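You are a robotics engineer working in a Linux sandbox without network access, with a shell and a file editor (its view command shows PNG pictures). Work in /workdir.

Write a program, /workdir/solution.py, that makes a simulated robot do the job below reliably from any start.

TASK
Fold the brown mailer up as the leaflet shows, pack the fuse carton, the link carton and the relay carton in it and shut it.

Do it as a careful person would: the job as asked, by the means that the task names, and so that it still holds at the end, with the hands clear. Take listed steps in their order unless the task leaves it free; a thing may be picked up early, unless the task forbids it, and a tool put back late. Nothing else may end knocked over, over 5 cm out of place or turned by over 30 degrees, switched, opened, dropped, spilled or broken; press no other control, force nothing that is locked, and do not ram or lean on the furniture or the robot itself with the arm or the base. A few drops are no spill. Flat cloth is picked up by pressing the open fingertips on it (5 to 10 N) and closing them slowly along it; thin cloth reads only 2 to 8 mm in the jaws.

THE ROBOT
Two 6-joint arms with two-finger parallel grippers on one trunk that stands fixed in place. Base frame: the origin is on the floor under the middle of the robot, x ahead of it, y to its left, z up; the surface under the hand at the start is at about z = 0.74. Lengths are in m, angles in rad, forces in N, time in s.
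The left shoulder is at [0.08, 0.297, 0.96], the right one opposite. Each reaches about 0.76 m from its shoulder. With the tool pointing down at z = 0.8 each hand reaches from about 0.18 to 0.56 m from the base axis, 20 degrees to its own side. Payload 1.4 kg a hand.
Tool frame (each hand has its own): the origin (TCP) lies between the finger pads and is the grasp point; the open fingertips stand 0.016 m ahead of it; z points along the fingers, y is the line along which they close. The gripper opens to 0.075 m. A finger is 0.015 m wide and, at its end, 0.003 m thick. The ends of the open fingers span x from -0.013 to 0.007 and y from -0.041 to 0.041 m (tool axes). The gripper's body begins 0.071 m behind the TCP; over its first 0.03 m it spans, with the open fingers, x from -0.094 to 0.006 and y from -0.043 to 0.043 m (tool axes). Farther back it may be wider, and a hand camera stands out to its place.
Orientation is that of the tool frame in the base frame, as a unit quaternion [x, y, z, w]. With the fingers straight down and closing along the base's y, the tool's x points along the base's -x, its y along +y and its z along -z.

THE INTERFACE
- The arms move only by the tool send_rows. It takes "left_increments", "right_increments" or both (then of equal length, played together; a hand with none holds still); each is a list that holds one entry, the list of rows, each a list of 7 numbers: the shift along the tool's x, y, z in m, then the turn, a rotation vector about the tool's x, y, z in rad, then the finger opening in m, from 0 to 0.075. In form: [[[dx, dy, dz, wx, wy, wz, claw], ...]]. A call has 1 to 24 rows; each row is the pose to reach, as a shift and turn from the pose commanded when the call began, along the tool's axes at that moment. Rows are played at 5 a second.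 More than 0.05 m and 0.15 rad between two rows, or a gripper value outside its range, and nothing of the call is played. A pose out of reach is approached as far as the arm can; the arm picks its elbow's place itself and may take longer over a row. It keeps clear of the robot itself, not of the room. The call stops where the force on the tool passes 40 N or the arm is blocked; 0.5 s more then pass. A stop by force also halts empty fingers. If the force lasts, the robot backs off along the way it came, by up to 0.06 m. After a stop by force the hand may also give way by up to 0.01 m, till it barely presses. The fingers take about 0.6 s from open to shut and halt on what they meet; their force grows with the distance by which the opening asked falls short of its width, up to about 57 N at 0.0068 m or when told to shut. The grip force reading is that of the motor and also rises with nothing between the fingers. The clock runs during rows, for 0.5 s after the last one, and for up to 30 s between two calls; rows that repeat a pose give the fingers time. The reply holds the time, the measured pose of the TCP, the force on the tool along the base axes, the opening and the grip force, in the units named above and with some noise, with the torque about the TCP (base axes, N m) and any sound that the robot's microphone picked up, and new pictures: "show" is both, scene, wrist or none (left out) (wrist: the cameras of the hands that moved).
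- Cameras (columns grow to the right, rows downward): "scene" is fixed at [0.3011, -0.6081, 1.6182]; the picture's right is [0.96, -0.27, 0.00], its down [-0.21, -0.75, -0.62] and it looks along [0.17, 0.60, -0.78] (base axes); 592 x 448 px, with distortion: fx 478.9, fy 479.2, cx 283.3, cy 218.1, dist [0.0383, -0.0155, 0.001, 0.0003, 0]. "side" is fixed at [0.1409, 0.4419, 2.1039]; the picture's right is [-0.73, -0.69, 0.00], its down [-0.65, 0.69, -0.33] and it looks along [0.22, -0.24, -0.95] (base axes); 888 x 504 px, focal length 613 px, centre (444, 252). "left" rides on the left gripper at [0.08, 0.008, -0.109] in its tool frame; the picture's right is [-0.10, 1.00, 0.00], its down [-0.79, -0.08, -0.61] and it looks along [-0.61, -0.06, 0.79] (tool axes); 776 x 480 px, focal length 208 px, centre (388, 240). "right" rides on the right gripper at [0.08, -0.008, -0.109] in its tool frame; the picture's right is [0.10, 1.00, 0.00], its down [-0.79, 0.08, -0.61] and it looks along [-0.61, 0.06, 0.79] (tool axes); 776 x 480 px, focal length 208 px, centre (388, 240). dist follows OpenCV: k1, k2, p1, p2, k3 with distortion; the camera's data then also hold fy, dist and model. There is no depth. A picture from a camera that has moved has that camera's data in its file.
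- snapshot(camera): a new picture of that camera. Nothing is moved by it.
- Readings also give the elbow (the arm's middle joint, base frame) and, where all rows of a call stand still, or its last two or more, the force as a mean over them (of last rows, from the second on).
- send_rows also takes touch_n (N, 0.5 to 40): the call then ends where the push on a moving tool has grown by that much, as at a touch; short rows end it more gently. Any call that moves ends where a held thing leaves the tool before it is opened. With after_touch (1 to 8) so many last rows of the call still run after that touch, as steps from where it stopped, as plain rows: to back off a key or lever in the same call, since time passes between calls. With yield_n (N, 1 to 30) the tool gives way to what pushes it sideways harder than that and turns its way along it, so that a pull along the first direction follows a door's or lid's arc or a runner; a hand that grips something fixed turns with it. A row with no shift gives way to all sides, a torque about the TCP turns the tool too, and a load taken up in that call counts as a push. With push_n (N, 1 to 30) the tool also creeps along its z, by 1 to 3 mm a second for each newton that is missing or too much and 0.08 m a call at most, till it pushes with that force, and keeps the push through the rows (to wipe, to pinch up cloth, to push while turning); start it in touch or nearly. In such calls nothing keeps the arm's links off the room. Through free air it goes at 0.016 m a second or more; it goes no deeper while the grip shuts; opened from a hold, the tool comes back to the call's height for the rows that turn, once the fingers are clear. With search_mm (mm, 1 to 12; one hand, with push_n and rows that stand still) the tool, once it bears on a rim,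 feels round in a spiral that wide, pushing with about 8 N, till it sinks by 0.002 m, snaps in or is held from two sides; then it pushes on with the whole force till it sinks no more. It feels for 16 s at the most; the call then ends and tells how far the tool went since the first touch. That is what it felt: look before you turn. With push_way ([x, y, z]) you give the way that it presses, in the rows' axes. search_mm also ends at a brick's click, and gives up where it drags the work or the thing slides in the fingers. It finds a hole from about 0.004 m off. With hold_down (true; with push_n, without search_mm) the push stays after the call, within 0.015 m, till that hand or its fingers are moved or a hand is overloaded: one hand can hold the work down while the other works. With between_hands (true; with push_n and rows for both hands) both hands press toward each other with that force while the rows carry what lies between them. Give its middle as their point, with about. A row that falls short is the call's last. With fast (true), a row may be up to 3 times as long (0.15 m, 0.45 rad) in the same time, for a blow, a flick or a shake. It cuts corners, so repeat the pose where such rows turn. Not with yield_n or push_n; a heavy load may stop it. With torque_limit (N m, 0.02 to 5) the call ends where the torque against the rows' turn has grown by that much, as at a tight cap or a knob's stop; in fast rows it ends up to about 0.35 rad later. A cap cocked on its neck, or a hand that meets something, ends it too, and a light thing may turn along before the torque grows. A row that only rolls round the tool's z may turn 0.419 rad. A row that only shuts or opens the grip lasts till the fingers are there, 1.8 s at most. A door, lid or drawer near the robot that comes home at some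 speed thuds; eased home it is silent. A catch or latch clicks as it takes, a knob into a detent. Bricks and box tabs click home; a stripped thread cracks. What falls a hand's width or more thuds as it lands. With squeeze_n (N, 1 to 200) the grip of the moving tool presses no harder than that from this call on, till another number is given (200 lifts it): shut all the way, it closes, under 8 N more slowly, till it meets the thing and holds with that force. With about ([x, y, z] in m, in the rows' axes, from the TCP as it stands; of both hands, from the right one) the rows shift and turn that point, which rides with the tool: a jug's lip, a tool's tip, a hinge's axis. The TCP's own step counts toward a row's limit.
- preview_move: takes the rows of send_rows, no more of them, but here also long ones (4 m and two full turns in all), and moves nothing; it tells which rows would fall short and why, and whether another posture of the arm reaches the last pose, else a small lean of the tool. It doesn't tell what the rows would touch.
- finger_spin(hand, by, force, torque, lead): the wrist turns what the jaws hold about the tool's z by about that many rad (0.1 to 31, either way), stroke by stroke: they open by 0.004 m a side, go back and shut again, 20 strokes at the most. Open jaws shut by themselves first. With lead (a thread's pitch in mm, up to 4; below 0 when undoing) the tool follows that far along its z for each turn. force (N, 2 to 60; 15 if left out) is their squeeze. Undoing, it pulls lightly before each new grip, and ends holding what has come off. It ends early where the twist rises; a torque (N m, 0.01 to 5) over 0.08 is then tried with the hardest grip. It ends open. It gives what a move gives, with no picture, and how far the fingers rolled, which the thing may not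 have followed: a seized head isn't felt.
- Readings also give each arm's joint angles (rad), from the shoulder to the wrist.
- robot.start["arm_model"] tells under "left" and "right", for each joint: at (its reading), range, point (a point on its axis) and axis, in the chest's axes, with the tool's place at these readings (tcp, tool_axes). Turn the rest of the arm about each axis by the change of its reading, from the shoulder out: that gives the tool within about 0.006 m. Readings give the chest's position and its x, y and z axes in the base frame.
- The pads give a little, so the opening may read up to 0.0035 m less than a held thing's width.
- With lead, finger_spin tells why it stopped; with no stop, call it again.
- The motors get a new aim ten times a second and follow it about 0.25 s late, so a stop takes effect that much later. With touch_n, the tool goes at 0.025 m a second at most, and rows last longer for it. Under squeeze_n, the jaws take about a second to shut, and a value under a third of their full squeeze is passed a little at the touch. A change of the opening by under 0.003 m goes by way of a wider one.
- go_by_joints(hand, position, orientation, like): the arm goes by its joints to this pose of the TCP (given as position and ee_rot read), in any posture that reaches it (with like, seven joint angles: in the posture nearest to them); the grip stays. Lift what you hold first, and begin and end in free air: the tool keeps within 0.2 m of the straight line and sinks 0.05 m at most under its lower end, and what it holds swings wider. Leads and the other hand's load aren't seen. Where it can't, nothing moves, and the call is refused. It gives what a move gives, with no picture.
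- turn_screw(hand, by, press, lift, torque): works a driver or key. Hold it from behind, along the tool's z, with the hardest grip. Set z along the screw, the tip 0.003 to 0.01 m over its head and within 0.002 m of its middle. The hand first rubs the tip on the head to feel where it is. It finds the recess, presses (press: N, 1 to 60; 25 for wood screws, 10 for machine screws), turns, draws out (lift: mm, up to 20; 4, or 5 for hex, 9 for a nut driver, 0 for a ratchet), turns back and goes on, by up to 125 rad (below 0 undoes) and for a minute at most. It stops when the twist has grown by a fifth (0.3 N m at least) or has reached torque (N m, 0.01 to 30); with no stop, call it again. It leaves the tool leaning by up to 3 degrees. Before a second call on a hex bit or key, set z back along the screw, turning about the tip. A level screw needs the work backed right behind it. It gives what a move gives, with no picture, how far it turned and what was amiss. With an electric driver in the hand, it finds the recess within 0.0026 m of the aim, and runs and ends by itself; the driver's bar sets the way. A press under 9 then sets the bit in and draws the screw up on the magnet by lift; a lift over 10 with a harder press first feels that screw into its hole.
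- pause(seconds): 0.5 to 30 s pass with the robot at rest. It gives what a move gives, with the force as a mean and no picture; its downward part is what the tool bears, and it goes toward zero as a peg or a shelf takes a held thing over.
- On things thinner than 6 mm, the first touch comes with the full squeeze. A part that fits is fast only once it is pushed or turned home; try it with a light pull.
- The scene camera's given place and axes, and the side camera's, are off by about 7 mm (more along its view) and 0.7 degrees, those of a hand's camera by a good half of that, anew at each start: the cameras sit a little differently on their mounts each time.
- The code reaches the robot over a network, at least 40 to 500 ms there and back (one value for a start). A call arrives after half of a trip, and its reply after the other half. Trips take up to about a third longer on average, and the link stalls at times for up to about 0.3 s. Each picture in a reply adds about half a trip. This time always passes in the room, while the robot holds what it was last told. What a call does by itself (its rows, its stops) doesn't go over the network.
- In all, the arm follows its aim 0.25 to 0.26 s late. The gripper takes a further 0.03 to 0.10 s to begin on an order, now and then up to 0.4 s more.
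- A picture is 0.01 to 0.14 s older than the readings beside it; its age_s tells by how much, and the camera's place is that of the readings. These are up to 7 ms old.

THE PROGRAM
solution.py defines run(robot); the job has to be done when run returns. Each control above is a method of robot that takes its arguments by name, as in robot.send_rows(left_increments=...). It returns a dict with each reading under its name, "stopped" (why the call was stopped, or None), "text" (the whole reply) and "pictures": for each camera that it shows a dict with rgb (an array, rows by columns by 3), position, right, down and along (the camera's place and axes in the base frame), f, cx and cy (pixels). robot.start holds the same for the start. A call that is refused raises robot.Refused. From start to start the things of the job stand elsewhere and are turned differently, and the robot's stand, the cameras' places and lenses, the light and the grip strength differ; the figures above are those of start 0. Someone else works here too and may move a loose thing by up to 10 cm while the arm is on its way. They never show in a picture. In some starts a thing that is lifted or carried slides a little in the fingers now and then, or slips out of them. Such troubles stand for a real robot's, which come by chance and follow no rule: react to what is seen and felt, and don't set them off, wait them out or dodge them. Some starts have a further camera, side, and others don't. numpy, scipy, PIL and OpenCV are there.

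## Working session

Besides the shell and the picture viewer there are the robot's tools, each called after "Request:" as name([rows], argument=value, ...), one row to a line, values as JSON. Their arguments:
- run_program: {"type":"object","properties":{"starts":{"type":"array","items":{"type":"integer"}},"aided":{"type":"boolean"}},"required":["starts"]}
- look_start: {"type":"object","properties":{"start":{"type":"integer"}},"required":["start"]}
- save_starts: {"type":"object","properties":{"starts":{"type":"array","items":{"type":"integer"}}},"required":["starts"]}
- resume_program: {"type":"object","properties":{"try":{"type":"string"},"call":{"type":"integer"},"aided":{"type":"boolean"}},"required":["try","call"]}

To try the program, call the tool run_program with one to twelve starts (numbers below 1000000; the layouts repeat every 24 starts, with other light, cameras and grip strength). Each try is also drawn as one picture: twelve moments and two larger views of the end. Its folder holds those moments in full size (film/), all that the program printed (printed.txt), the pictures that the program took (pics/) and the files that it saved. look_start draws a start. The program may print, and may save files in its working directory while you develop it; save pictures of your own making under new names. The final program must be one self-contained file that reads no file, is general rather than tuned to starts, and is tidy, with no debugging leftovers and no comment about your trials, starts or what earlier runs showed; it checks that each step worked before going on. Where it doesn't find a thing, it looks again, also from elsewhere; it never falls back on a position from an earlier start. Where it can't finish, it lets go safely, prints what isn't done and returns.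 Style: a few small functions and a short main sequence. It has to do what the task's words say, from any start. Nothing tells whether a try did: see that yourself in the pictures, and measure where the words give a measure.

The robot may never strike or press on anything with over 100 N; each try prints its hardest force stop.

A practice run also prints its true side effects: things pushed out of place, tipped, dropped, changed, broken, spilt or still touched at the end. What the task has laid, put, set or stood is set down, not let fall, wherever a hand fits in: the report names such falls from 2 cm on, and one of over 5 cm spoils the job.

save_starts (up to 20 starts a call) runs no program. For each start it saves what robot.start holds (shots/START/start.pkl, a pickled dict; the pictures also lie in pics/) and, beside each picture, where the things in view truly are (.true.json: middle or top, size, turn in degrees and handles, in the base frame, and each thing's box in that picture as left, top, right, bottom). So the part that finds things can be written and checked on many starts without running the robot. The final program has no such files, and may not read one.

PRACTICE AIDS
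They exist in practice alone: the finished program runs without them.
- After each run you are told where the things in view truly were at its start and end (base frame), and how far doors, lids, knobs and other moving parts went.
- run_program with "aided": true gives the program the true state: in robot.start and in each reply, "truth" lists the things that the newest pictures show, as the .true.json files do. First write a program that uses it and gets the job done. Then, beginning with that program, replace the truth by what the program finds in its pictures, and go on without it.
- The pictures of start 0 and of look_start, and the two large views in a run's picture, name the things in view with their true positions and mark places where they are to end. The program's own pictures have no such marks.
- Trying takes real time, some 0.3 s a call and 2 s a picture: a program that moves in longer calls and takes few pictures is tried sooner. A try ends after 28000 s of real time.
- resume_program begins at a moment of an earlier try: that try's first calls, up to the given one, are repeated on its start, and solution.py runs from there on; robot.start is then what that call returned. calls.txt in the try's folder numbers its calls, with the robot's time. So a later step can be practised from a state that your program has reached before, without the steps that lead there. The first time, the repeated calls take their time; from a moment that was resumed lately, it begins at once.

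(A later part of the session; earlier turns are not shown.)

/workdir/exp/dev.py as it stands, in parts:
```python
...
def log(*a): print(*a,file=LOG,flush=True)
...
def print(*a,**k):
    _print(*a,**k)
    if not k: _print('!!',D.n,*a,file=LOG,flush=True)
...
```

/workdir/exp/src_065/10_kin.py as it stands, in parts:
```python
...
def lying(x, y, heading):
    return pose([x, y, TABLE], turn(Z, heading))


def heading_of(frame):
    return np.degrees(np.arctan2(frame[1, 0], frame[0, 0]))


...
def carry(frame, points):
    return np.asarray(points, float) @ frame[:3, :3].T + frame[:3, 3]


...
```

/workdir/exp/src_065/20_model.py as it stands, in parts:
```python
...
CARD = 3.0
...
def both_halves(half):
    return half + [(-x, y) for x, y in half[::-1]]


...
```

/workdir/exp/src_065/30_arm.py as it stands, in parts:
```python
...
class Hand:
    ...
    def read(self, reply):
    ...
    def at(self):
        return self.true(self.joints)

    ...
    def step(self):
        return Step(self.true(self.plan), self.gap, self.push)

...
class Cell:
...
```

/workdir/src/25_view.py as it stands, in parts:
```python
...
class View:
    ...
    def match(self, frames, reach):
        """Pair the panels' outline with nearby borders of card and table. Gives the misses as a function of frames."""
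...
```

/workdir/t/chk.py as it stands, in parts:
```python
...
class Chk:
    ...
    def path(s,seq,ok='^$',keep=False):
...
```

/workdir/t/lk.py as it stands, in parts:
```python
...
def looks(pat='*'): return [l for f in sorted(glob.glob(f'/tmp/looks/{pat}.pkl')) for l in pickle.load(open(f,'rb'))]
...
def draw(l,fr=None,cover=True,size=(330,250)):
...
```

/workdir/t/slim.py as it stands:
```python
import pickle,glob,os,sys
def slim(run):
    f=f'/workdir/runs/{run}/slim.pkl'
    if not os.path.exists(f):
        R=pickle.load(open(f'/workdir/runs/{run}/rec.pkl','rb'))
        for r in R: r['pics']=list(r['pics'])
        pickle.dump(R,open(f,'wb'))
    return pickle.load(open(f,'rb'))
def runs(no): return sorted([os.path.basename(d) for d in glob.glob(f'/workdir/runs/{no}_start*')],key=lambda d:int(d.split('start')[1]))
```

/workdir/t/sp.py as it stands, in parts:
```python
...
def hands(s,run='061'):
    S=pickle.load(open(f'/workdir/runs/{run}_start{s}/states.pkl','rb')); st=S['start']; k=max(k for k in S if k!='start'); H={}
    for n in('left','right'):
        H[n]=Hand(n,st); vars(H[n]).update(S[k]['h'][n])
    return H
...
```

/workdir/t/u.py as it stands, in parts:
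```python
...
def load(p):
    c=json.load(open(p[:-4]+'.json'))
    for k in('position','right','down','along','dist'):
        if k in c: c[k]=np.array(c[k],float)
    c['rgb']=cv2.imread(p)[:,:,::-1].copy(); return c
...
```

```bash
cd /workdir && cat > /tmp/a.py <<'EOF'
import sys,re; sys.path.insert(0,'/workdir/t')
from slim import *
def ang(r,d): A=r['A']; return ' '.join(f"{A.get(k,0):.1f}" for k in('front','back',('front ear',d),('back ear',d),('outer',d),('rim',d),('inner',d)))
for run in runs('065'):
    R=slim(run); c=[r for r in R if 'click' in r['r']['text']][:1]
    for r in c:
        d=1 if r['A'].get(('rim',1),0)>50 else -1
        print(run[4:],r['n'],d,ang(R[r['n']-2],d),'->',ang(r,d),[k for k in r['r'] if 'hear' in k or 'sound' in k])
R=slim('065_start17')
for r in R[303:334]+R[360:500:6]:
    if r['call']=='send_rows': print(r['n'],ang(r,-1),r['r'].get('heard',''),(r['r']['stopped'] or '')[:20])
print({l for r in R for l in r['r']['text'].splitlines() if 'heard' in l})
EOF
python3 /tmp/a.py; ls runs/065_start17/pics | awk -F_ '$1>300 && $1<340' | tr '\n' ' '
```

```text
start12 337 1 83.3 86.2 89.5 89.5 89.7 76.5 102.6 -> 83.5 86.3 89.6 89.5 89.6 80.6 98.7 ['heard']
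start13 334 -1 83.4 87.7 89.7 89.5 89.7 79.3 101.0 -> 83.4 87.7 89.7 89.5 89.7 80.3 100.0 ['heard']
start14 370 1 83.4 87.1 89.5 89.5 89.5 80.4 98.9 -> 83.5 87.1 89.6 89.5 89.6 81.8 97.4 ['heard']
start15 330 1 83.4 86.8 89.5 89.5 89.5 79.7 99.5 -> 83.5 86.8 89.6 89.5 89.6 81.1 98.2 ['heard']
start16 335 1 83.5 86.6 89.5 89.5 89.6 79.1 100.2 -> 83.5 86.7 89.6 89.5 89.6 80.8 98.4 ['heard']
start18 368 1 83.3 87.0 89.6 89.5 89.7 78.3 102.0 -> 83.4 87.1 89.5 89.5 89.7 80.5 99.9 ['heard']
start19 337 -1 83.3 87.0 89.5 89.5 89.7 75.5 103.6 -> 83.5 87.0 89.6 89.5 89.6 80.5 98.8 ['heard']
start20 494 -1 83.2 86.8 89.5 89.5 89.6 76.1 103.1 -> 83.5 86.8 89.7 89.5 89.6 82.3 97.0 ['heard']
start21 344 1 83.2 86.8 89.5 89.5 89.7 75.2 103.9 -> 83.4 86.9 89.5 89.5 89.6 80.4 98.8 ['heard']
304 84.5 88.2 89.4 89.5 89.1 91.7 70.1  
305 83.9 88.0 89.6 89.6 89.9 69.4 109.5  stopped in row 12 (l
306 83.4 87.6 89.6 89.6 90.0 76.1 104.2  
307 83.4 87.7 89.5 89.5 89.7 78.1 102.2  
308 83.4 87.7 89.5 89.5 89.6 77.9 101.3  
309 83.5 88.0 89.4 89.5 89.5 80.4 98.8  
311 83.5 88.0 89.6 89.5 89.6 82.2 97.1  stopped in row 7 (le
312 83.6 88.0 89.7 89.5 89.6 82.5 96.8  
313 83.6 88.0 89.6 89.5 89.7 81.9 98.4  stopped in row 12 (l
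314 83.6 88.0 89.6 89.5 89.7 81.9 98.4  
315 83.6 88.0 89.8 89.6 89.9 82.0 98.4  
316 83.6 88.0 89.5 89.5 89.6 81.1 98.2  
317 83.6 88.0 89.6 89.5 89.6 81.0 98.2  
319 83.7 88.0 89.6 89.5 89.6 83.6 95.8  stopped in row 7 (le
320 83.7 88.0 89.7 89.5 89.6 83.6 95.7  
321 83.7 88.0 89.5 89.5 89.6 83.0 96.3  stopped in row 12 (l
322 83.7 88.0 89.6 89.5 89.6 82.7 97.4  stopped in row 4 (le
323 83.7 88.0 89.6 89.5 89.7 82.1 98.3  
324 83.7 88.0 89.6 89.5 89.8 81.6 98.7  stopped in row 4 (le
325 83.7 88.0 89.5 89.5 89.8 81.6 98.7  
326 83.7 88.0 89.5 89.5 89.6 81.0 98.3  
327 83.7 88.0 89.5 89.5 89.5 81.0 98.3  
329 83.7 88.0 89.6 89.5 89.6 83.6 95.7  stopped in row 7 (le
330 83.7 88.0 89.5 89.5 89.6 83.7 95.6  
331 83.8 88.0 89.6 89.5 89.6 83.7 95.6  
332 83.8 88.0 89.6 89.5 89.6 83.7 95.6  
333 83.8 88.0 89.6 89.5 89.6 83.7 95.6  
334 83.8 88.0 89.6 89.5 89.6 83.7 95.6  
361 89.2 88.0 89.5 89.5 89.6 83.5 95.8  
373 89.1 88.0 89.5 89.5 89.5 85.7 93.6  
379 89.1 88.0 89.5 89.5 89.5 87.7 91.7  
385 89.1 88.0 89.5 89.5 89.6 94.6 84.7  
397 89.1 88.0 89.5 89.5 89.6 94.6 84.7  
415 88.0 87.9 89.5 89.5 89.6 93.7 85.7  
421 88.0 87.9 89.5 89.5 89.6 94.8 84.5  stopped in row 7 (le
427 88.0 88.0 89.5 89.5 89.5 89.6 89.8  
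433 87.9 88.0 89.5 89.5 89.6 93.3 86.1  
439 87.9 88.1 89.5 89.5 89.6 94.7 84.7  
451 87.9 88.1 89.5 89.5 89.6 94.7 84.7  
469 89.0 88.1 89.5 89.5 89.6 93.9 85.4  
475 89.0 88.1 89.5 89.5 89.6 87.7 91.6  
481 89.0 88.1 89.5 89.5 89.7 94.8 85.6  
487 89.0 88.1 89.6 89.6 89.8 92.9 87.5  stopped in row 12 (l
493 89.0 88.1 89.5 89.5 89.6 94.8 84.5  stopped in row 7 (le
499 89.0 88.1 89.5 89.5 89.6 94.6 84.7  
set()
304_scene.json 304_scene.png 308_scene.json 308_scene.png 309_left.json 309_left.png 312_scene.json 312_scene.png 313_left.json 313_left.png 315_scene.json 315_scene.png 318_scene.json 318_scene.png 321_scene.json 321_scene.png 322_left.json 322_left.png 325_scene.json 325_scene.png 330_scene.json 330_scene.png 331_right.json 331_right.png 
```

```bash
cd /workdir && cat > /tmp/a.py <<'EOF'
import sys,re,pickle; sys.path.insert(0,'/workdir/t')
from slim import *
for run in runs('065'):
    R=slim(run); L=open(f'/workdir/runs/{run}/log.txt').read().splitlines(); S=pickle.load(open(f'/workdir/runs/{run}/states.pkl','rb'))
    d=0
    for l in L:
        if '== ' in l: d=int(l.split()[3]) if 'fold_wing' in l else 0
        if d and ' over ' in l:
            n=int(l.split()[0]); h='right' if d>0 else 'left'; a=S[n]['m']['angles']
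            print(run[9:],d,f"model {a['back']:.0f}/{a['lid']:.0f}",' | '.join(f"{r['A']['back']:.0f}/{r['A']['lid']:.0f} w{r['A'][('wing',d)]:.0f} g{1000*r['r'][h+'_finger_gap']:.0f} F{r['r'][h+'_ft_force'][0]:.0f}" for r in R[n-5:n]))
EOF
python3 /tmp/a.py
```

```text
Traceback (most recent call last):
  File "/tmp/a.py", line 10, in <module>
    print(run[9:],d,f"model {a['back']:.0f}/{a['lid']:.0f}",' | '.join(f"{r['A']['back']:.0f}/{r['A']['lid']:.0f} w{r['A'][('wing',d)]:.0f} g{1000*r['r'][h+'_finger_gap']:.0f} F{r['r'][h+'_ft_force'][0]:.0f}" for r in R[n-5:n]))
                                                            ~~~~~~~~~~^^^^^^^^^^^^^^^^^^^^^^^^^^^^^^^^^^^^^^^^^^^^^^^^^^^^^^^^^^^^^^^^^^^^^^^^^^^^^^^^^^^^^^^^^^^^^^^^^^^^^^^^^^^^^^^^^^^^^^^^^^^^^^^^^^^^^^^^^^^^^^^^^^^^^^^^^^^^^
  File "/tmp/a.py", line 10, in <genexpr>
    print(run[9:],d,f"model {a['back']:.0f}/{a['lid']:.0f}",' | '.join(f"{r['A']['back']:.0f}/{r['A']['lid']:.0f} w{r['A'][('wing',d)]:.0f} g{1000*r['r'][h+'_finger_gap']:.0f} F{r['r'][h+'_ft_force'][0]:.0f}" for r in R[n-5:n]))
                                                                                                                                                   ~~~~~~^^^^^^^^^^^^^^^^^
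KeyError: 'right_finger_gap'
```

```bash
cd /workdir && sed -i 's/for r in R\[n-5:n\]))/for r in R[n-5:n-2]))/' /tmp/a.py && python3 /tmp/a.py
```

```text
12 1 model 86/0 86/1 w0 g0 F6 | 86/11 w17 g45 F3 | 86/8 w16 g16 F5
12 1 model 86/4 91/-1 w9 g0 F4 | 91/-4 w144 g46 F-4 | 91/-2 w163 g16 F4
12 -1 model 86/1 89/-1 w0 g0 F4 | 89/11 w18 g45 F-1 | 89/9 w20 g15 F6
12 -1 model 86/4 91/-1 w10 g0 F2 | 91/-4 w147 g46 F4 | 90/-2 w164 g16 F5
13 1 model 86/3 88/1 w0 g0 F6 | 88/-5 w144 g45 F-4 | 88/-4 w155 g22 F-4
13 -1 model 86/2 89/-1 w0 g0 F2 | 89/-4 w148 g45 F-5 | 89/-2 w164 g16 F3
14 1 model 86/2 87/1 w0 g0 F-0 | 87/-4 w150 g45 F-4 | 87/-5 w157 g25 F2
14 -1 model 86/3 90/-1 w0 g0 F-5 | 90/11 w21 g44 F-2 | 90/9 w23 g16 F7
14 -1 model 86/4 91/-0 w20 g0 F4 | 91/-4 w147 g45 F-7 | 90/-1 w164 g16 F6
15 1 model 86/-0 87/0 w0 g0 F-5 | 87/10 w23 g45 F0 | 87/8 w23 g28 F-2
15 1 model 86/4 91/-0 w22 g0 F3 | 91/-4 w143 g45 F-2 | 91/-1 w166 g13 F4
15 -1 model 86/1 89/-1 w0 g0 F-6 | 89/10 w16 g45 F-2 | 89/8 w17 g16 F6
15 -1 model 86/3 91/-1 w9 g0 F4 | 91/-4 w145 g45 F-6 | 91/-3 w162 g16 F1
16 1 model 86/-1 86/0 w0 g0 F2 | 86/-4 w147 g45 F-7 | 86/-3 w161 g18 F-3
16 -1 model 86/4 90/-1 w0 g0 F3 | 90/-4 w147 g45 F-4 | 90/-2 w164 g16 F-3
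18 1 model 86/1 87/0 w0 g0 F5 | 87/-4 w150 g46 F-8 | 87/-4 w156 g28 F5
18 -1 model 86/2 90/-1 w0 g0 F5 | 90/-4 w148 g46 F-4 | 90/-2 w164 g16 F-7
19 1 model 86/2 87/1 w0 g0 F7 | 87/-4 w146 g46 F-6 | 87/-5 w156 g22 F6
19 -1 model 86/3 90/-1 w0 g0 F3 | 90/-4 w149 g45 F-4 | 90/-2 w164 g16 F-7
20 1 model 86/1 87/0 w0 g0 F5 | 87/11 w20 g45 F0 | 87/9 w22 g24 F8
20 1 model 86/4 91/-0 w16 g0 F5 | 91/-4 w145 g45 F-5 | 91/-1 w163 g16 F4
20 -1 model 86/6 89/-1 w0 g0 F-1 | 89/-4 w145 g46 F-3 | 89/-2 w164 g16 F3
21 1 model 86/0 87/0 w0 g0 F4 | 87/-4 w147 g45 F3 | 87/-2 w165 g14 F6
21 -1 model 86/3 90/-1 w0 g0 F6 | 90/-4 w148 g46 F-5 | 90/-3 w164 g16 F3
```

```bash
cd /workdir && cat t/lib.py t/lk.py | head -70
```

```text
import sys,pickle,time,os; sys.path.insert(0,'/workdir/t')
from u import *
for _f in sorted(glob.glob('/workdir/src/*.py')): exec(compile(open(_f).read(),_f,'exec'))
np.set_printoptions(precision=1,suppress=True,linewidth=200)
TR=[]
def trace(*a): TR.append(a)
def note(*a): pass
def startof(s): return pickle.load(open(f'/workdir/shots/{s}/start.pkl','rb'))
class Rb:
    def __init__(s,n): s.start=startof(n)
wrap=lambda a,p=360:(a+p/2)%p-p/2
exec(open('/workdir/t/lib.py').read())
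nm=lambda n:n if isinstance(n,str) else n[0].replace(' ear','E')+'LR'[n[1]>0]
def looks(pat='*'): return [l for f in sorted(glob.glob(f'/tmp/looks/{pat}.pkl')) for l in pickle.load(open(f,'rb'))]
def vs(l): return [View(*v) for v in l['views'].values()]
def frames_of(P,A): return P@np.array([f for n,f in panel_frames(A).items() if n])
def draw(l,fr=None,cover=True,size=(330,250)):
    out=[]; fr=frames_of(l['P'],l['A']) if fr is None else fr
    for (p,_),v in zip(l['views'].values(),vs(l)):
        s=v.silhouette(fr); im=np.ascontiguousarray(p['rgb'][...,::-1]).copy(); c=np.uint8(np.dstack([128+127*v.cover]*3))
        ys,xs=np.nonzero(s); cx,cy=(xs.min()+xs.max())//2,(ys.min()+ys.max())//2; r=max(np.ptp(xs)/size[0],np.ptp(ys)/size[1])*.65
        for i in([im,c] if cover else [im]):
            Mx=np.array([[1/(2*r),0,size[0]/2-cx/(2*r)],[0,1/(2*r),size[1]/2-cy/(2*r)]]); i=cv2.warpAffine(i,Mx,size)
            cv2.drawContours(i,cv2.findContours(cv2.warpAffine(s,Mx,size),cv2.RETR_LIST,cv2.CHAIN_APPROX_NONE)[0],-1,(0,0,255),1); cv2.putText(i,f"{l['run'][:3]} {l['n']}",(2,12),0,.45,(0,255,255),1); out.append(i)
    return out
```

```bash
cd /workdir && cat > t/mk2.py <<'EOF'
# extracts all looks of a run: /tmp/looks/RUN_S.pkl
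exec(open('/workdir/t/lib.py').read())
import re
from slim import runs
os.makedirs('/tmp/looks',exist_ok=True)
for run in runs(sys.argv[1]):
    R=pickle.load(open(f'/workdir/runs/{run}/rec.pkl','rb')); S=pickle.load(open(f'/workdir/runs/{run}/states.pkl','rb'))
    class r0: start=S['start']
    cell=Cell(r0); out=[]; stage=''; prev=''
    for l in open(f'/workdir/runs/{run}/log.txt'):
        if ' == ' in l: stage=' '.join(l.split()[2:-1]); prev=''
        if m:=re.match(r'\d+ \d+s (\w+)',l): prev=m[1]
        if l.startswith('!!'): prev='!!'
        if m:=re.match(r'(\d+)    look',l):
            n=int(m[1]); s=S[n-1]
            for h in cell.hands.values(): vars(h).update(s['h'][h.name])
            eyes={'scene':s['scene'],**{h.name:h.at@h.mount for h in cell.hands.values()}}
            views={}; i=n-1
            while R[i]['call']=='snapshot':
                for c,p in R[i]['pics'].items(): views[c]=(p,eyes[c])
                i-=1
            r=R[n-1]; out.append(dict(run=run[9:]+'  ',n=n,stage=stage,prev=prev,views=dict(list(views.items())[::-1]),before=s['m'],after=S[n]['m'],P=s['d']['G']@lying(*r['M'][:3]) if r['M'] else S[n]['m']['pose'],A=r['A'] or S[n]['m']['angles'],hands={h.name:(h.at,h.opening) for h in cell.hands.values()}))
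    pickle.dump(out,open(f'/tmp/looks/{run}.pkl','wb')); print(run,len(out),end='; ')
EOF
rm -f /tmp/looks/*; python3 t/mk2.py 065; cat > /tmp/a.py <<'EOF'
exec(open('/workdir/t/lk.py').read())
L=[l for l in looks('065*') if 'wing' in l['stage'] and l['prev']=='over']
pick=[l for l in L if (l['run'].strip(),l['n']) in {('12',525),('12',581),('13',512),('15',514),('20',660),('12',614)}]
ims=[np.hstack(draw(l,size=(300,220))) for l in pick]
cv2.imwrite('/workdir/v/a.jpg',np.vstack(ims))
EOF
python3 /tmp/a.py
```

```text
065_start12 53; 065_start13 43; 065_start14 51; 065_start15 55; 065_start16 43; 065_start17 34; 065_start18 47; 065_start19 43; 065_start20 65; 065_start21 44; 
```

View /workdir/v/a.jpg

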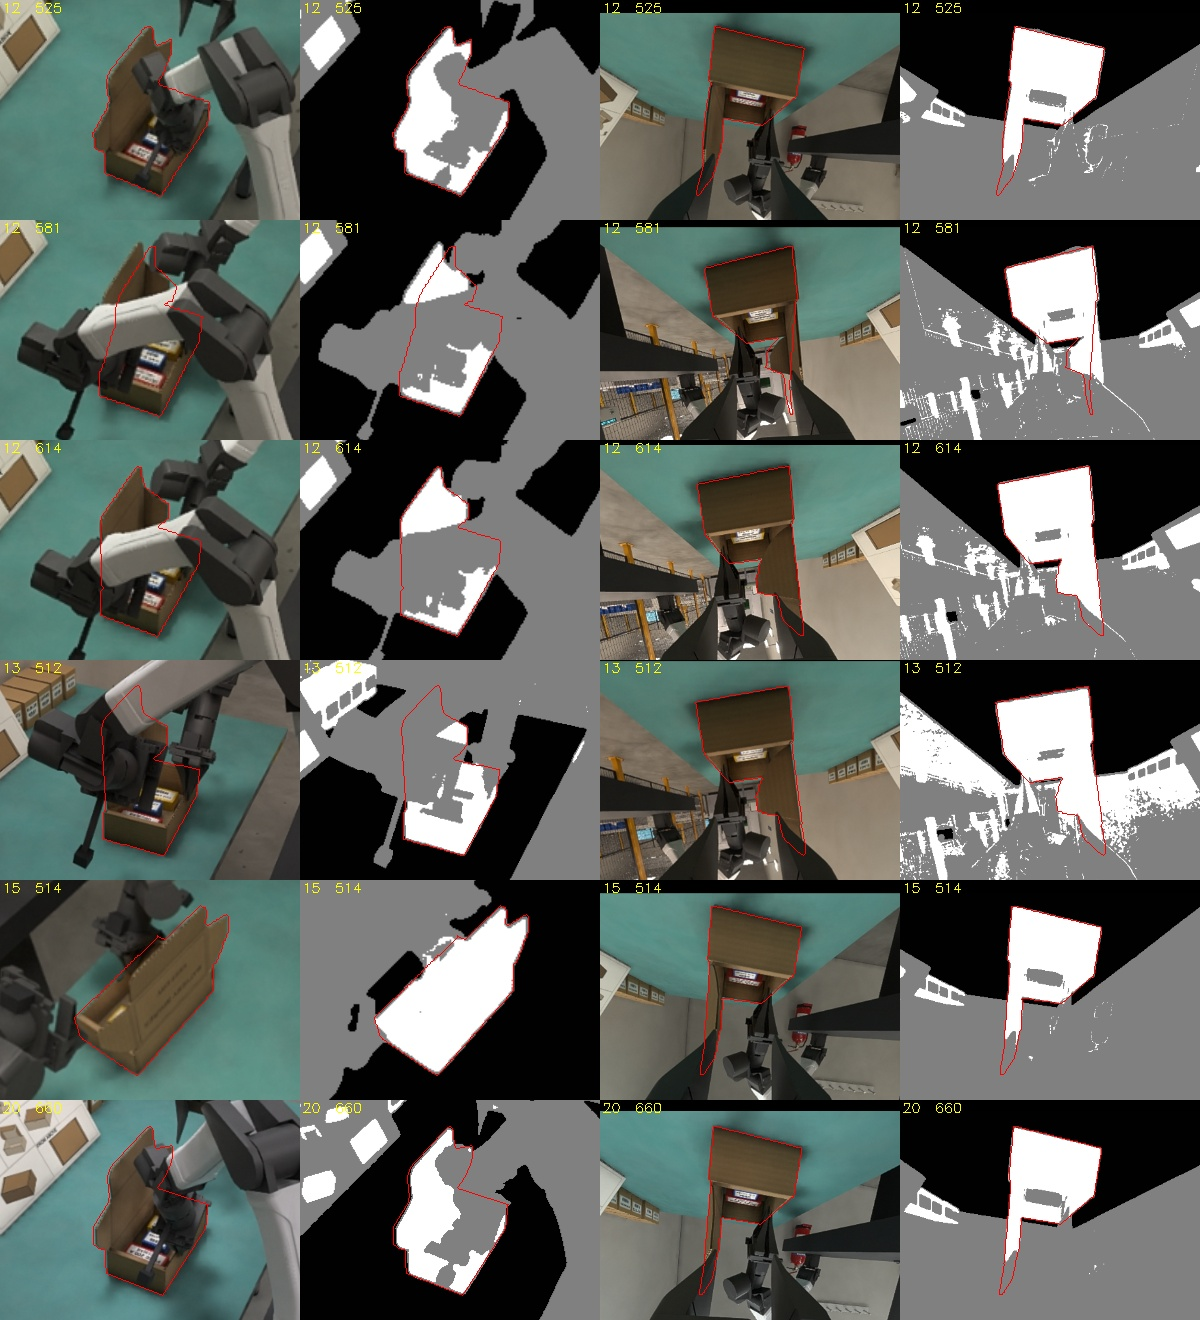

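```bash
cd /workdir && cat > /tmp/a.py <<'EOF'
import sys,re,pickle; sys.path.insert(0,'/workdir/t')
from slim import *
for run in runs('065'):
    R=slim(run); L=open(f'/workdir/runs/{run}/log.txt').read().splitlines()
    d=0; o=[]
    for l in L:
        if '== ' in l: d=int(l.split()[3]) if 'fold_wing' in l else 0
        if d and ' over ' in l:
            n=int(l.split()[0]); h='right' if d>0 else 'left'
            o.append(f"w{R[n-2]['A'][('wing',d)]:.0f} "+'/'.join(f"{r['r'][h+'_gripper_force']:.1f}" for r in R[n-4:n-1]))
    print(run[9:],' | '.join(o))
EOF
python3 /tmp/a.py; for s in 13 14 16 18 19 20 21; do echo -n "$s: "; awk '/== shut/{f=1} f' runs/065_start$s/log.txt | grep -E "lead|shut l" | sed -E 's/^[0-9]+ [0-9]+s (lead \(([0-9]+)[^)]*\)|shut) l e/\2/; s/ g[0-9.]+ (\(.*\))?//; s/ (outer|inner|rim|wing)[A-Z]*=-?[0-9]+//g; s/lid=/L/; s/tuck=/T/; s/back=/B/; s/ +/ /g; s/ F\[[^]]*\]//' | tr '\n' '|'; echo; done;  awk '/== line_up/{f=1} /== raise_front/{f=0} f' runs/065_start20/log.txt | grep -v look | cut -c1-100 | head -8
```

```text
12 w16 0.0/0.1/0.1 | w163 0.0/0.3/0.6 | w20 0.0/0.0/0.1 | w164 1.0/0.7/0.5
13 w162 0.2/0.6/0.7 | w164 0.4/0.6/0.7
14 w165 0.8/0.2/0.7 | w23 0.1/0.0/0.0 | w164 0.6/1.1/0.9
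15 w23 0.1/0.1/0.0 | w163 0.4/1.2/0.3 | w18 0.1/0.1/0.2 | w162 0.8/0.9/1.0
16 w163 0.4/0.8/0.4 | w164 0.2/1.5/0.9
17 
18 w165 0.3/0.1/0.5 | w164 0.0/0.9/0.4
19 w164 0.2/0.7/1.0 | w164 1.0/1.3/0.8
20 w22 0.1/0.2/0.0 | w163 0.1/0.5/1.4 | w164 0.5/0.9/1.2
21 w163 0.5/0.9/0.7 | w164 0.3/0.9/0.6
13: 47[0 8 0] L41|48[0 0 -2] L45 T59|50[-1 -7 -5] L51 T93|53[-1 -11 -7] L57 T116|71[-2 -6 -6] L75|82[0 -1 -1] L83 T102|87[1 1 -2] L89 T90|90[-2 -2 -5] L94 T85|[0 -2 2] |
14: 47[2 8 4] B91 L41|48[2 4 3] L43 T58|50[2 -4 1] L50 T84|53[2 -8 -3] L56 T106|71[1 -2 -2] backER=90 L71 T112|82[-1 0 0] front=90 L80 T99|87[0 2 1] L84 T96|90[-1 2 -4] front=89 L90 T89|[1 -1 0] |
16: 47[1 9 3] B91 L40|48[1 0 2] L45 T57|50[2 -8 -1] L51 T93|53[1 -11 -5] L57 T116|71[1 -3 -1] L74 T111|82[0 -1 -1] front=91 L83 T96|87[0 1 0] L87 T92|90[-1 1 -4] L93 T87|[0 1 1] |
18: 47[1 9 1] L41|48[1 0 1] backER=90 L44 T59|50[2 -6 -1] L49 T95|53[1 -10 -4] L57 T116|71[2 -5 -5] L79|82[2 1 1] L86 T102|87[2 2 0] L92 T86|90[1 2 -4] L98 T81|[-1 0 1] |
19: 47[2 9 5] L39|48[1 0 3] L42 T61|50[1 -6 1] L46 T99|53[0 -9 -3] L56 T116|71[0 -4 -2] L77|82[1 0 3] L83 T104|87[1 0 1] L90 T89|90[1 0 -5] L97 T82|[1 2 0] |
20: 47[2 9 3] L41|48[2 0 1] L43 T60|50[2 -5 0] L50 T92|53[2 -7 -2] L59 T111|71[1 -3 -1] L76 T116|82[1 0 2] L82 T96|87[2 3 1] L88 T92|90[0 2 -4] L94 T86|[0 1 2] |
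21: 47[2 9 3] L40|48[1 1 1] backER=90 L42 T60|50[2 -5 0] L48 T91|53[1 -5 -2] L54 T113|71[1 -3 -3] L71 T116|82[-1 3 2] L79 T99|87[0 3 0] L85 T94|90[-2 3 -5] L92 T88|[0 1 -1]|
111 == line_up  1 148s
120 169s drag 12 aimed [359.  -7.] -52 l e[-1 -1 -1] F[0 -1 -2] g0.0 (374, -44, -53, 0) 
128 182s drag 5 aimed [387. -47.] -27 l e[0 1 -3] F[0 1 -2] g0.0 (379, -52, -37, 0) 
137 198s drag 9 aimed [406. -43.] 2 l e[-1 -1 -1] F[1 0 -1] g0.0 (376, -48, -12, 0) 
146 213s drag 12 aimed [416. -36.] 14 l e[-2 0 0] F[4 0 -1] g0.0 (373, -50, -4, 0) 
155 227s drag 12 aimed [416. -36.] 14 l e[-2 0 -1] F[-1 1 -2] g0.0 (372, -48, -2, 0) 
164 241s drag 12 aimed [416. -36.] 13 l e[0 0 0] F[0 -1 -1] g0.0 (373, -47, 0, 0) 
173 254s drag 12 aimed [416. -36.] 13 l e[0 0 0] F[-1 0 -2] g0.0 (374, -46, 1, 0) 
```

```bash
cd /workdir && cat > /tmp/a.py <<'EOF'
exec(open('/workdir/t/lib.py').read())
import re
from slim import *
names=['front','fe','out','inn','be','wing','tuck']; names=names+names[::-1]
spots=np.array([(x, y, CARD) for x, y in both_halves([(0, -85), (127, -88), (135, 0), (203, 0), (127, 88), (118, 185), (0, 265)])])
rows=[]
for run in runs('064')+runs('065'):
    R=slim(run); L=open(f'/workdir/runs/{run}/log.txt').read().splitlines(); S=pickle.load(open(f'/workdir/runs/{run}/states.pkl','rb'))
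    class r0: start=S['start']
    cell=Cell(r0)
    for l in L:
        if m:=re.match(r'(\d+)    look',l): n0=int(m[1])
        if m:=re.match(r'(\d+) \d+s drag (\d+) aimed \[ *(\S+) +(\S+) *\] (\S+)',l):
            n=int(m[1]); P0=S[n]['m']['pose']; P1=lying(float(m[3]),float(m[4]),float(m[5])); G=S[n]['d']['G']
            T0,T1=[G@lying(*R[k-1]['M'][:3]) for k in(n0,n)]; o=[]
            for h in cell.hands.values():
                vars(h).update(S[n0+1]['h'][h.name]); p=carry(inv(P0)@h.step.pose,(3,0,16)); i=np.argmin(norm((spots-p)[:,:2],axis=1))
                w=(carry(P1,spots[i])-carry(P0,spots[i]))[:2]; g=(carry(T1,spots[i])-carry(T0,spots[i]))[:2]; o.append((names[i],w,g))
            fr=sum(w@g for _,w,g in o)/sum(w@w for _,w,g in o)
            rows.append((fr,run[9:],o,heading_of(P1@inv(P0)),heading_of(T1@inv(T0))))
import collections
by=collections.defaultdict(list)
for fr,s,o,a,b in rows:
    if not(s=='20' and fr<.2 and len(by['front+tuck rot'])>8): by['+'.join(sorted(x[0] for x in o))+(' rot' if abs(a)>3 else ' tr')].append(f'{fr:.2f}'[1:]+f'({s})')
for k,v in sorted(by.items()): print(k,' '.join(v))
EOF
python3 /tmp/a.py
```

```text
be+be tr .72(12)
be+fe rot .79(3) .76(5)
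be+fe tr .79(20) .84(21)
be+inn tr .78(0) .83(3) .73(5) .74(8) .75(13) .67(18) .76(19)
be+out rot .69(1) .64(7)
be+out tr .79(10)
fe+tuck rot .70(0) .73(7) .72(8) .72(10) .69(12) .72(13) .66(14) .76(18) .72(19) .67(20) .71(21)
fe+wing rot .72(1) .73(7) .76(10) .76(15) .62(20) .81(21)
fe+wing tr .82(2) .77(4) .75(6) .73(9) .77(14)
front+tuck rot .56(0) .72(1) .65(6) .54(7) .65(8) .56(10) .54(12) .70(13) .40(14) .11(14) .12(14) .10(14) .18(14) .12(14) .59(15) .62(15) .69(16) .51(18) .65(19) .31(20)
front+tuck tr .77(11) .79(16) .77(17)
front+wing rot .49(2) .33(3) .25(3) .35(3) .40(4) .44(5) .48(9)
out+wing rot .67(0) .67(8) .67(12) .79(13) .71(18) .77(19)
```

```bash
cd /workdir; wc -l src/*; cat b.sh f.sh; cat src/30_arm.py
```

```text
  104 src/10_kin.py
   47 src/20_model.py
  123 src/25_view.py
  163 src/30_arm.py
  122 src/40_see.py
  434 src/50_fold.py
  102 src/60_pack.py
   77 src/70_shut.py
   70 src/90_main.py
 1242 total
#!/bin/bash
cd /workdir; cat src/*.py "$@" > solution.py; python3 -m py_compile solution.py; date
#!/bin/bash
# f.sh "exp files" fake-args...
cd /workdir; ./b.sh exp/dev.py $1 >/dev/null; shift; python3 t/fake.py "$@" | grep -v '^[a-z_]*: '; cut -c1-170 /tmp/fake/log.txt | grep -v "^ *$" | tail -${N:-45}


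HAND_WEIGHT_AT = np.array([-35, 0, -85])
SAG = np.array([0, 1, 3.2, 3.1, 13, 7.5]) * 1e-5  # rad for each mm of lever
STIFFNESS = np.array([260, 320, 270, 24, 16, 10])  # N m for each rad

NO_PUSH = np.zeros(6)

Step = namedtuple("Step", "pose gap push", defaults=(0, NO_PUSH))


def touch(place, axes, point, gap=0, force=0 * Z, acting=None):
    """The step that brings a point of the hand to a place, pushing there or at another point."""
    lever = axes @ (point if acting is None else acting)
    return Step(pose(place - axes @ point, axes), gap, np.r_[force, np.cross(lever, force)])


def moved(frame, step):
    return Step(frame @ step.pose, step.gap, (step.push.reshape(2, 3) @ frame[:3, :3].T).ravel())


class Trouble(Exception):
    """A step did not work."""


def require(condition, complaint):
    if not condition:
        raise Trouble(complaint)


class Hand:
    """One arm. Poses are true ones in mm; bias holds by how much its joints are misread."""

    def __init__(self, name, start):
        self.name, self.side = name, 1 if name == "right" else -1
        self.chain = Chain(start["arm_model"][name], np.array(start["chest position"]))
        self.bias, self.base = np.zeros(6), np.eye(4)
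        self.gap = 1000 * start[name + "_finger_gap"]
        self.read(start)
        self.plan, self.push, self.berth = self.joints, NO_PUSH, None
        self.mount = inv(self.chain.forward(self.joints)[0]) @ camera_pose(start["pictures"][name])

    def read(self, reply):
        joints = np.array(reply[self.name + "_joint angles"])[self.chain.used]
        told = pose(1000 * np.array(reply[self.name + "_position"]),
                    Rotation.from_quat(reply[self.name + "_ee_rot"]).as_matrix())
        exact = self.chain.inverse(told, joints)
        self.joints = joints if exact is None else exact
        self.force = np.array(reply[self.name + "_ft_force"])
        self.opening = 1000 * reply[self.name + "_finger_gap"]

    def bend(self, joints):
        """The true joint angles: misread by a bias, and sagging under the hand's weight."""
        tool, jacobian = self.chain.forward(joints)
        lever = jacobian[2] + np.cross(jacobian[3:].T, tool[:3, :3] @ HAND_WEIGHT_AT)[:, 2]
        return joints + self.bias - SAG * lever

    def true(self, joints):
        return self.base @ self.chain.forward(self.bend(joints))[0]

    @property
    def at(self):
        return self.true(self.joints)

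    @property
    def step(self):
        return Step(self.true(self.plan), self.gap, self.push)

    def solve(self, goal, near):
        joints = self.chain.inverse(inv(self.base) @ goal, near, self.bend)
        require(joints is not None, f"the {self.name} hand cannot reach {goal[:3, 3].round()}")
        return joints

    def reaches(self, *steps):
        """Whether the steps can be reached with the elbow still well bent."""
        postures = (self.chain.inverse(inv(self.base) @ step.pose, self.chain.guess(step.pose), self.bend, 0.001) for step in steps)
        return all(joints is not None and joints[2] > 0.6 for joints in postures)

    def order(self, joints, push):
        """The pose to command so that the soft joints press with this force."""
        torques = self.chain.forward(joints)[1].T @ push / 1000
        return self.chain.forward(np.clip(joints + torques / STIFFNESS, *self.chain.limits.T))[0]

    def rows(self, path, counts):
        rows, joints = [], self.plan
        for last, step, count in zip(path, path[1:], counts):
            for share in np.arange(1, count + 1) / count:
                joints = self.solve(last.pose @ nudge(share * offset(last.pose, step.pose)), joints)
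                rows.append((joints, step.gap, last.push + share * (step.push - last.push)))
        return rows

    def increments(self, rows):
        start = self.order(self.plan, self.push)
        return [(np.r_[offset(start, self.order(joints, push)), gap] / [1e3, 1e3, 1e3, 1, 1, 1, 1e3]).tolist()
                for joints, gap, push in rows]


def row_count(last, step, speed, times=1):
    way = offset(last.pose, step.pose)
    return 1 + int(times * max(norm(way[:3]) / (0.2 * speed), norm(way[3:]) / 0.12,
                               norm((step.push - last.push)[:3]) / 6))


class Cell:
    def __init__(self, robot):
        self.robot, self.reply, self.clicks = robot, robot.start, 0
        self.left, self.right = Hand("left", robot.start), Hand("right", robot.start)
        self.hands = {-1: self.left, 1: self.right}
        self.scene = camera_pose(robot.start["pictures"]["scene"])

    def take(self, reply):
        self.reply = reply
        self.clicks += reply["text"].count("click")
        for hand in self.hands.values():
            hand.read(reply)

    def pause(self, seconds):
        self.take(self.robot.pause(seconds=seconds))

    def views(self, *cameras):
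        self.pause(0.5)
        eyes = {"scene": self.scene, **{hand.name: hand.at @ hand.mount for hand in self.hands.values()}}
        return [View(self.robot.snapshot(camera=name)["pictures"][name], eyes[name]) for name in cameras or eyes]

    def move(self, paths, speed=100, settle=0, **options):
        """Take each hand through its steps on straight lines, the hands keeping pace with each other."""
        paths = {hand: [hand.step, *steps] for hand, steps in paths.items()}
        counts = np.max([[row_count(*pair, speed) for pair in zip(path, path[1:])] for path in paths.values()], 0)
        rows = {hand: hand.rows(path, counts) for hand, path in paths.items()}
        self.play({hand: own + own[-1:] * settle for hand, own in rows.items()}, options)

    def swing(self, steps, **options):
        """Take each hand to its step through free air, all joints turning evenly."""
        ways = {hand: hand.solve(step.pose, hand.chain.guess(step.pose)) - hand.plan for hand, step in steps.items()}
        count = max(row_count(Step(hand.true(hand.plan + way * i / 8)), Step(hand.true(hand.plan + way * (i + 1) / 8)), 200, 8)
                    for hand, way in ways.items() for i in range(8))
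        self.play({hand: [(hand.plan + way * (i + 1) / count, steps[hand].gap, NO_PUSH) for i in range(count)]
                   for hand, way in ways.items()}, options)

    def play(self, rows, options, stops=0):
        """Send rows, 24 at a time."""
        while any(rows.values()):
            self.take(self.robot.send_rows(
                **{hand.name + "_increments": [hand.increments(own[:24])] for hand, own in rows.items()}, **options))
            if self.reply["stopped"] or "out of reach" in self.reply["text"]:
                return self.play(self.rows_left(rows, self.reply["stopped"] or "out of reach", stops), options, stops + 1)
            for hand, own in rows.items():
                hand.plan, hand.gap, hand.push = own[:24][-1]
            rows = {hand: own[24:] for hand, own in rows.items()}

    def rows_left(self, rows, stop, stops):
        """The rows to go on with after a stop. The only harmless one is for card that slid from between open fingers."""
        count = max(map(len, rows.values()))
        rows = {hand: rows.get(hand, count * [(hand.plan, hand.gap, hand.push)]) for hand in self.hands.values()}
        for hand in rows:
            hand.plan, hand.push = hand.joints, NO_PUSH
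        slid = re.search(r"row (\d+) \((\w+) hand\): the held thing left", stop)
        require(slid and stops < 6, stop)
        hand = getattr(self, slid[2])
        played = rows[hand][:int(slid[1])]
        require(played[-1][1] > 0, stop)
        nearest = np.argmin([norm(joints - hand.joints) for joints, *_ in played])
        return {hand: own[nearest:] for hand, own in rows.items()}
```

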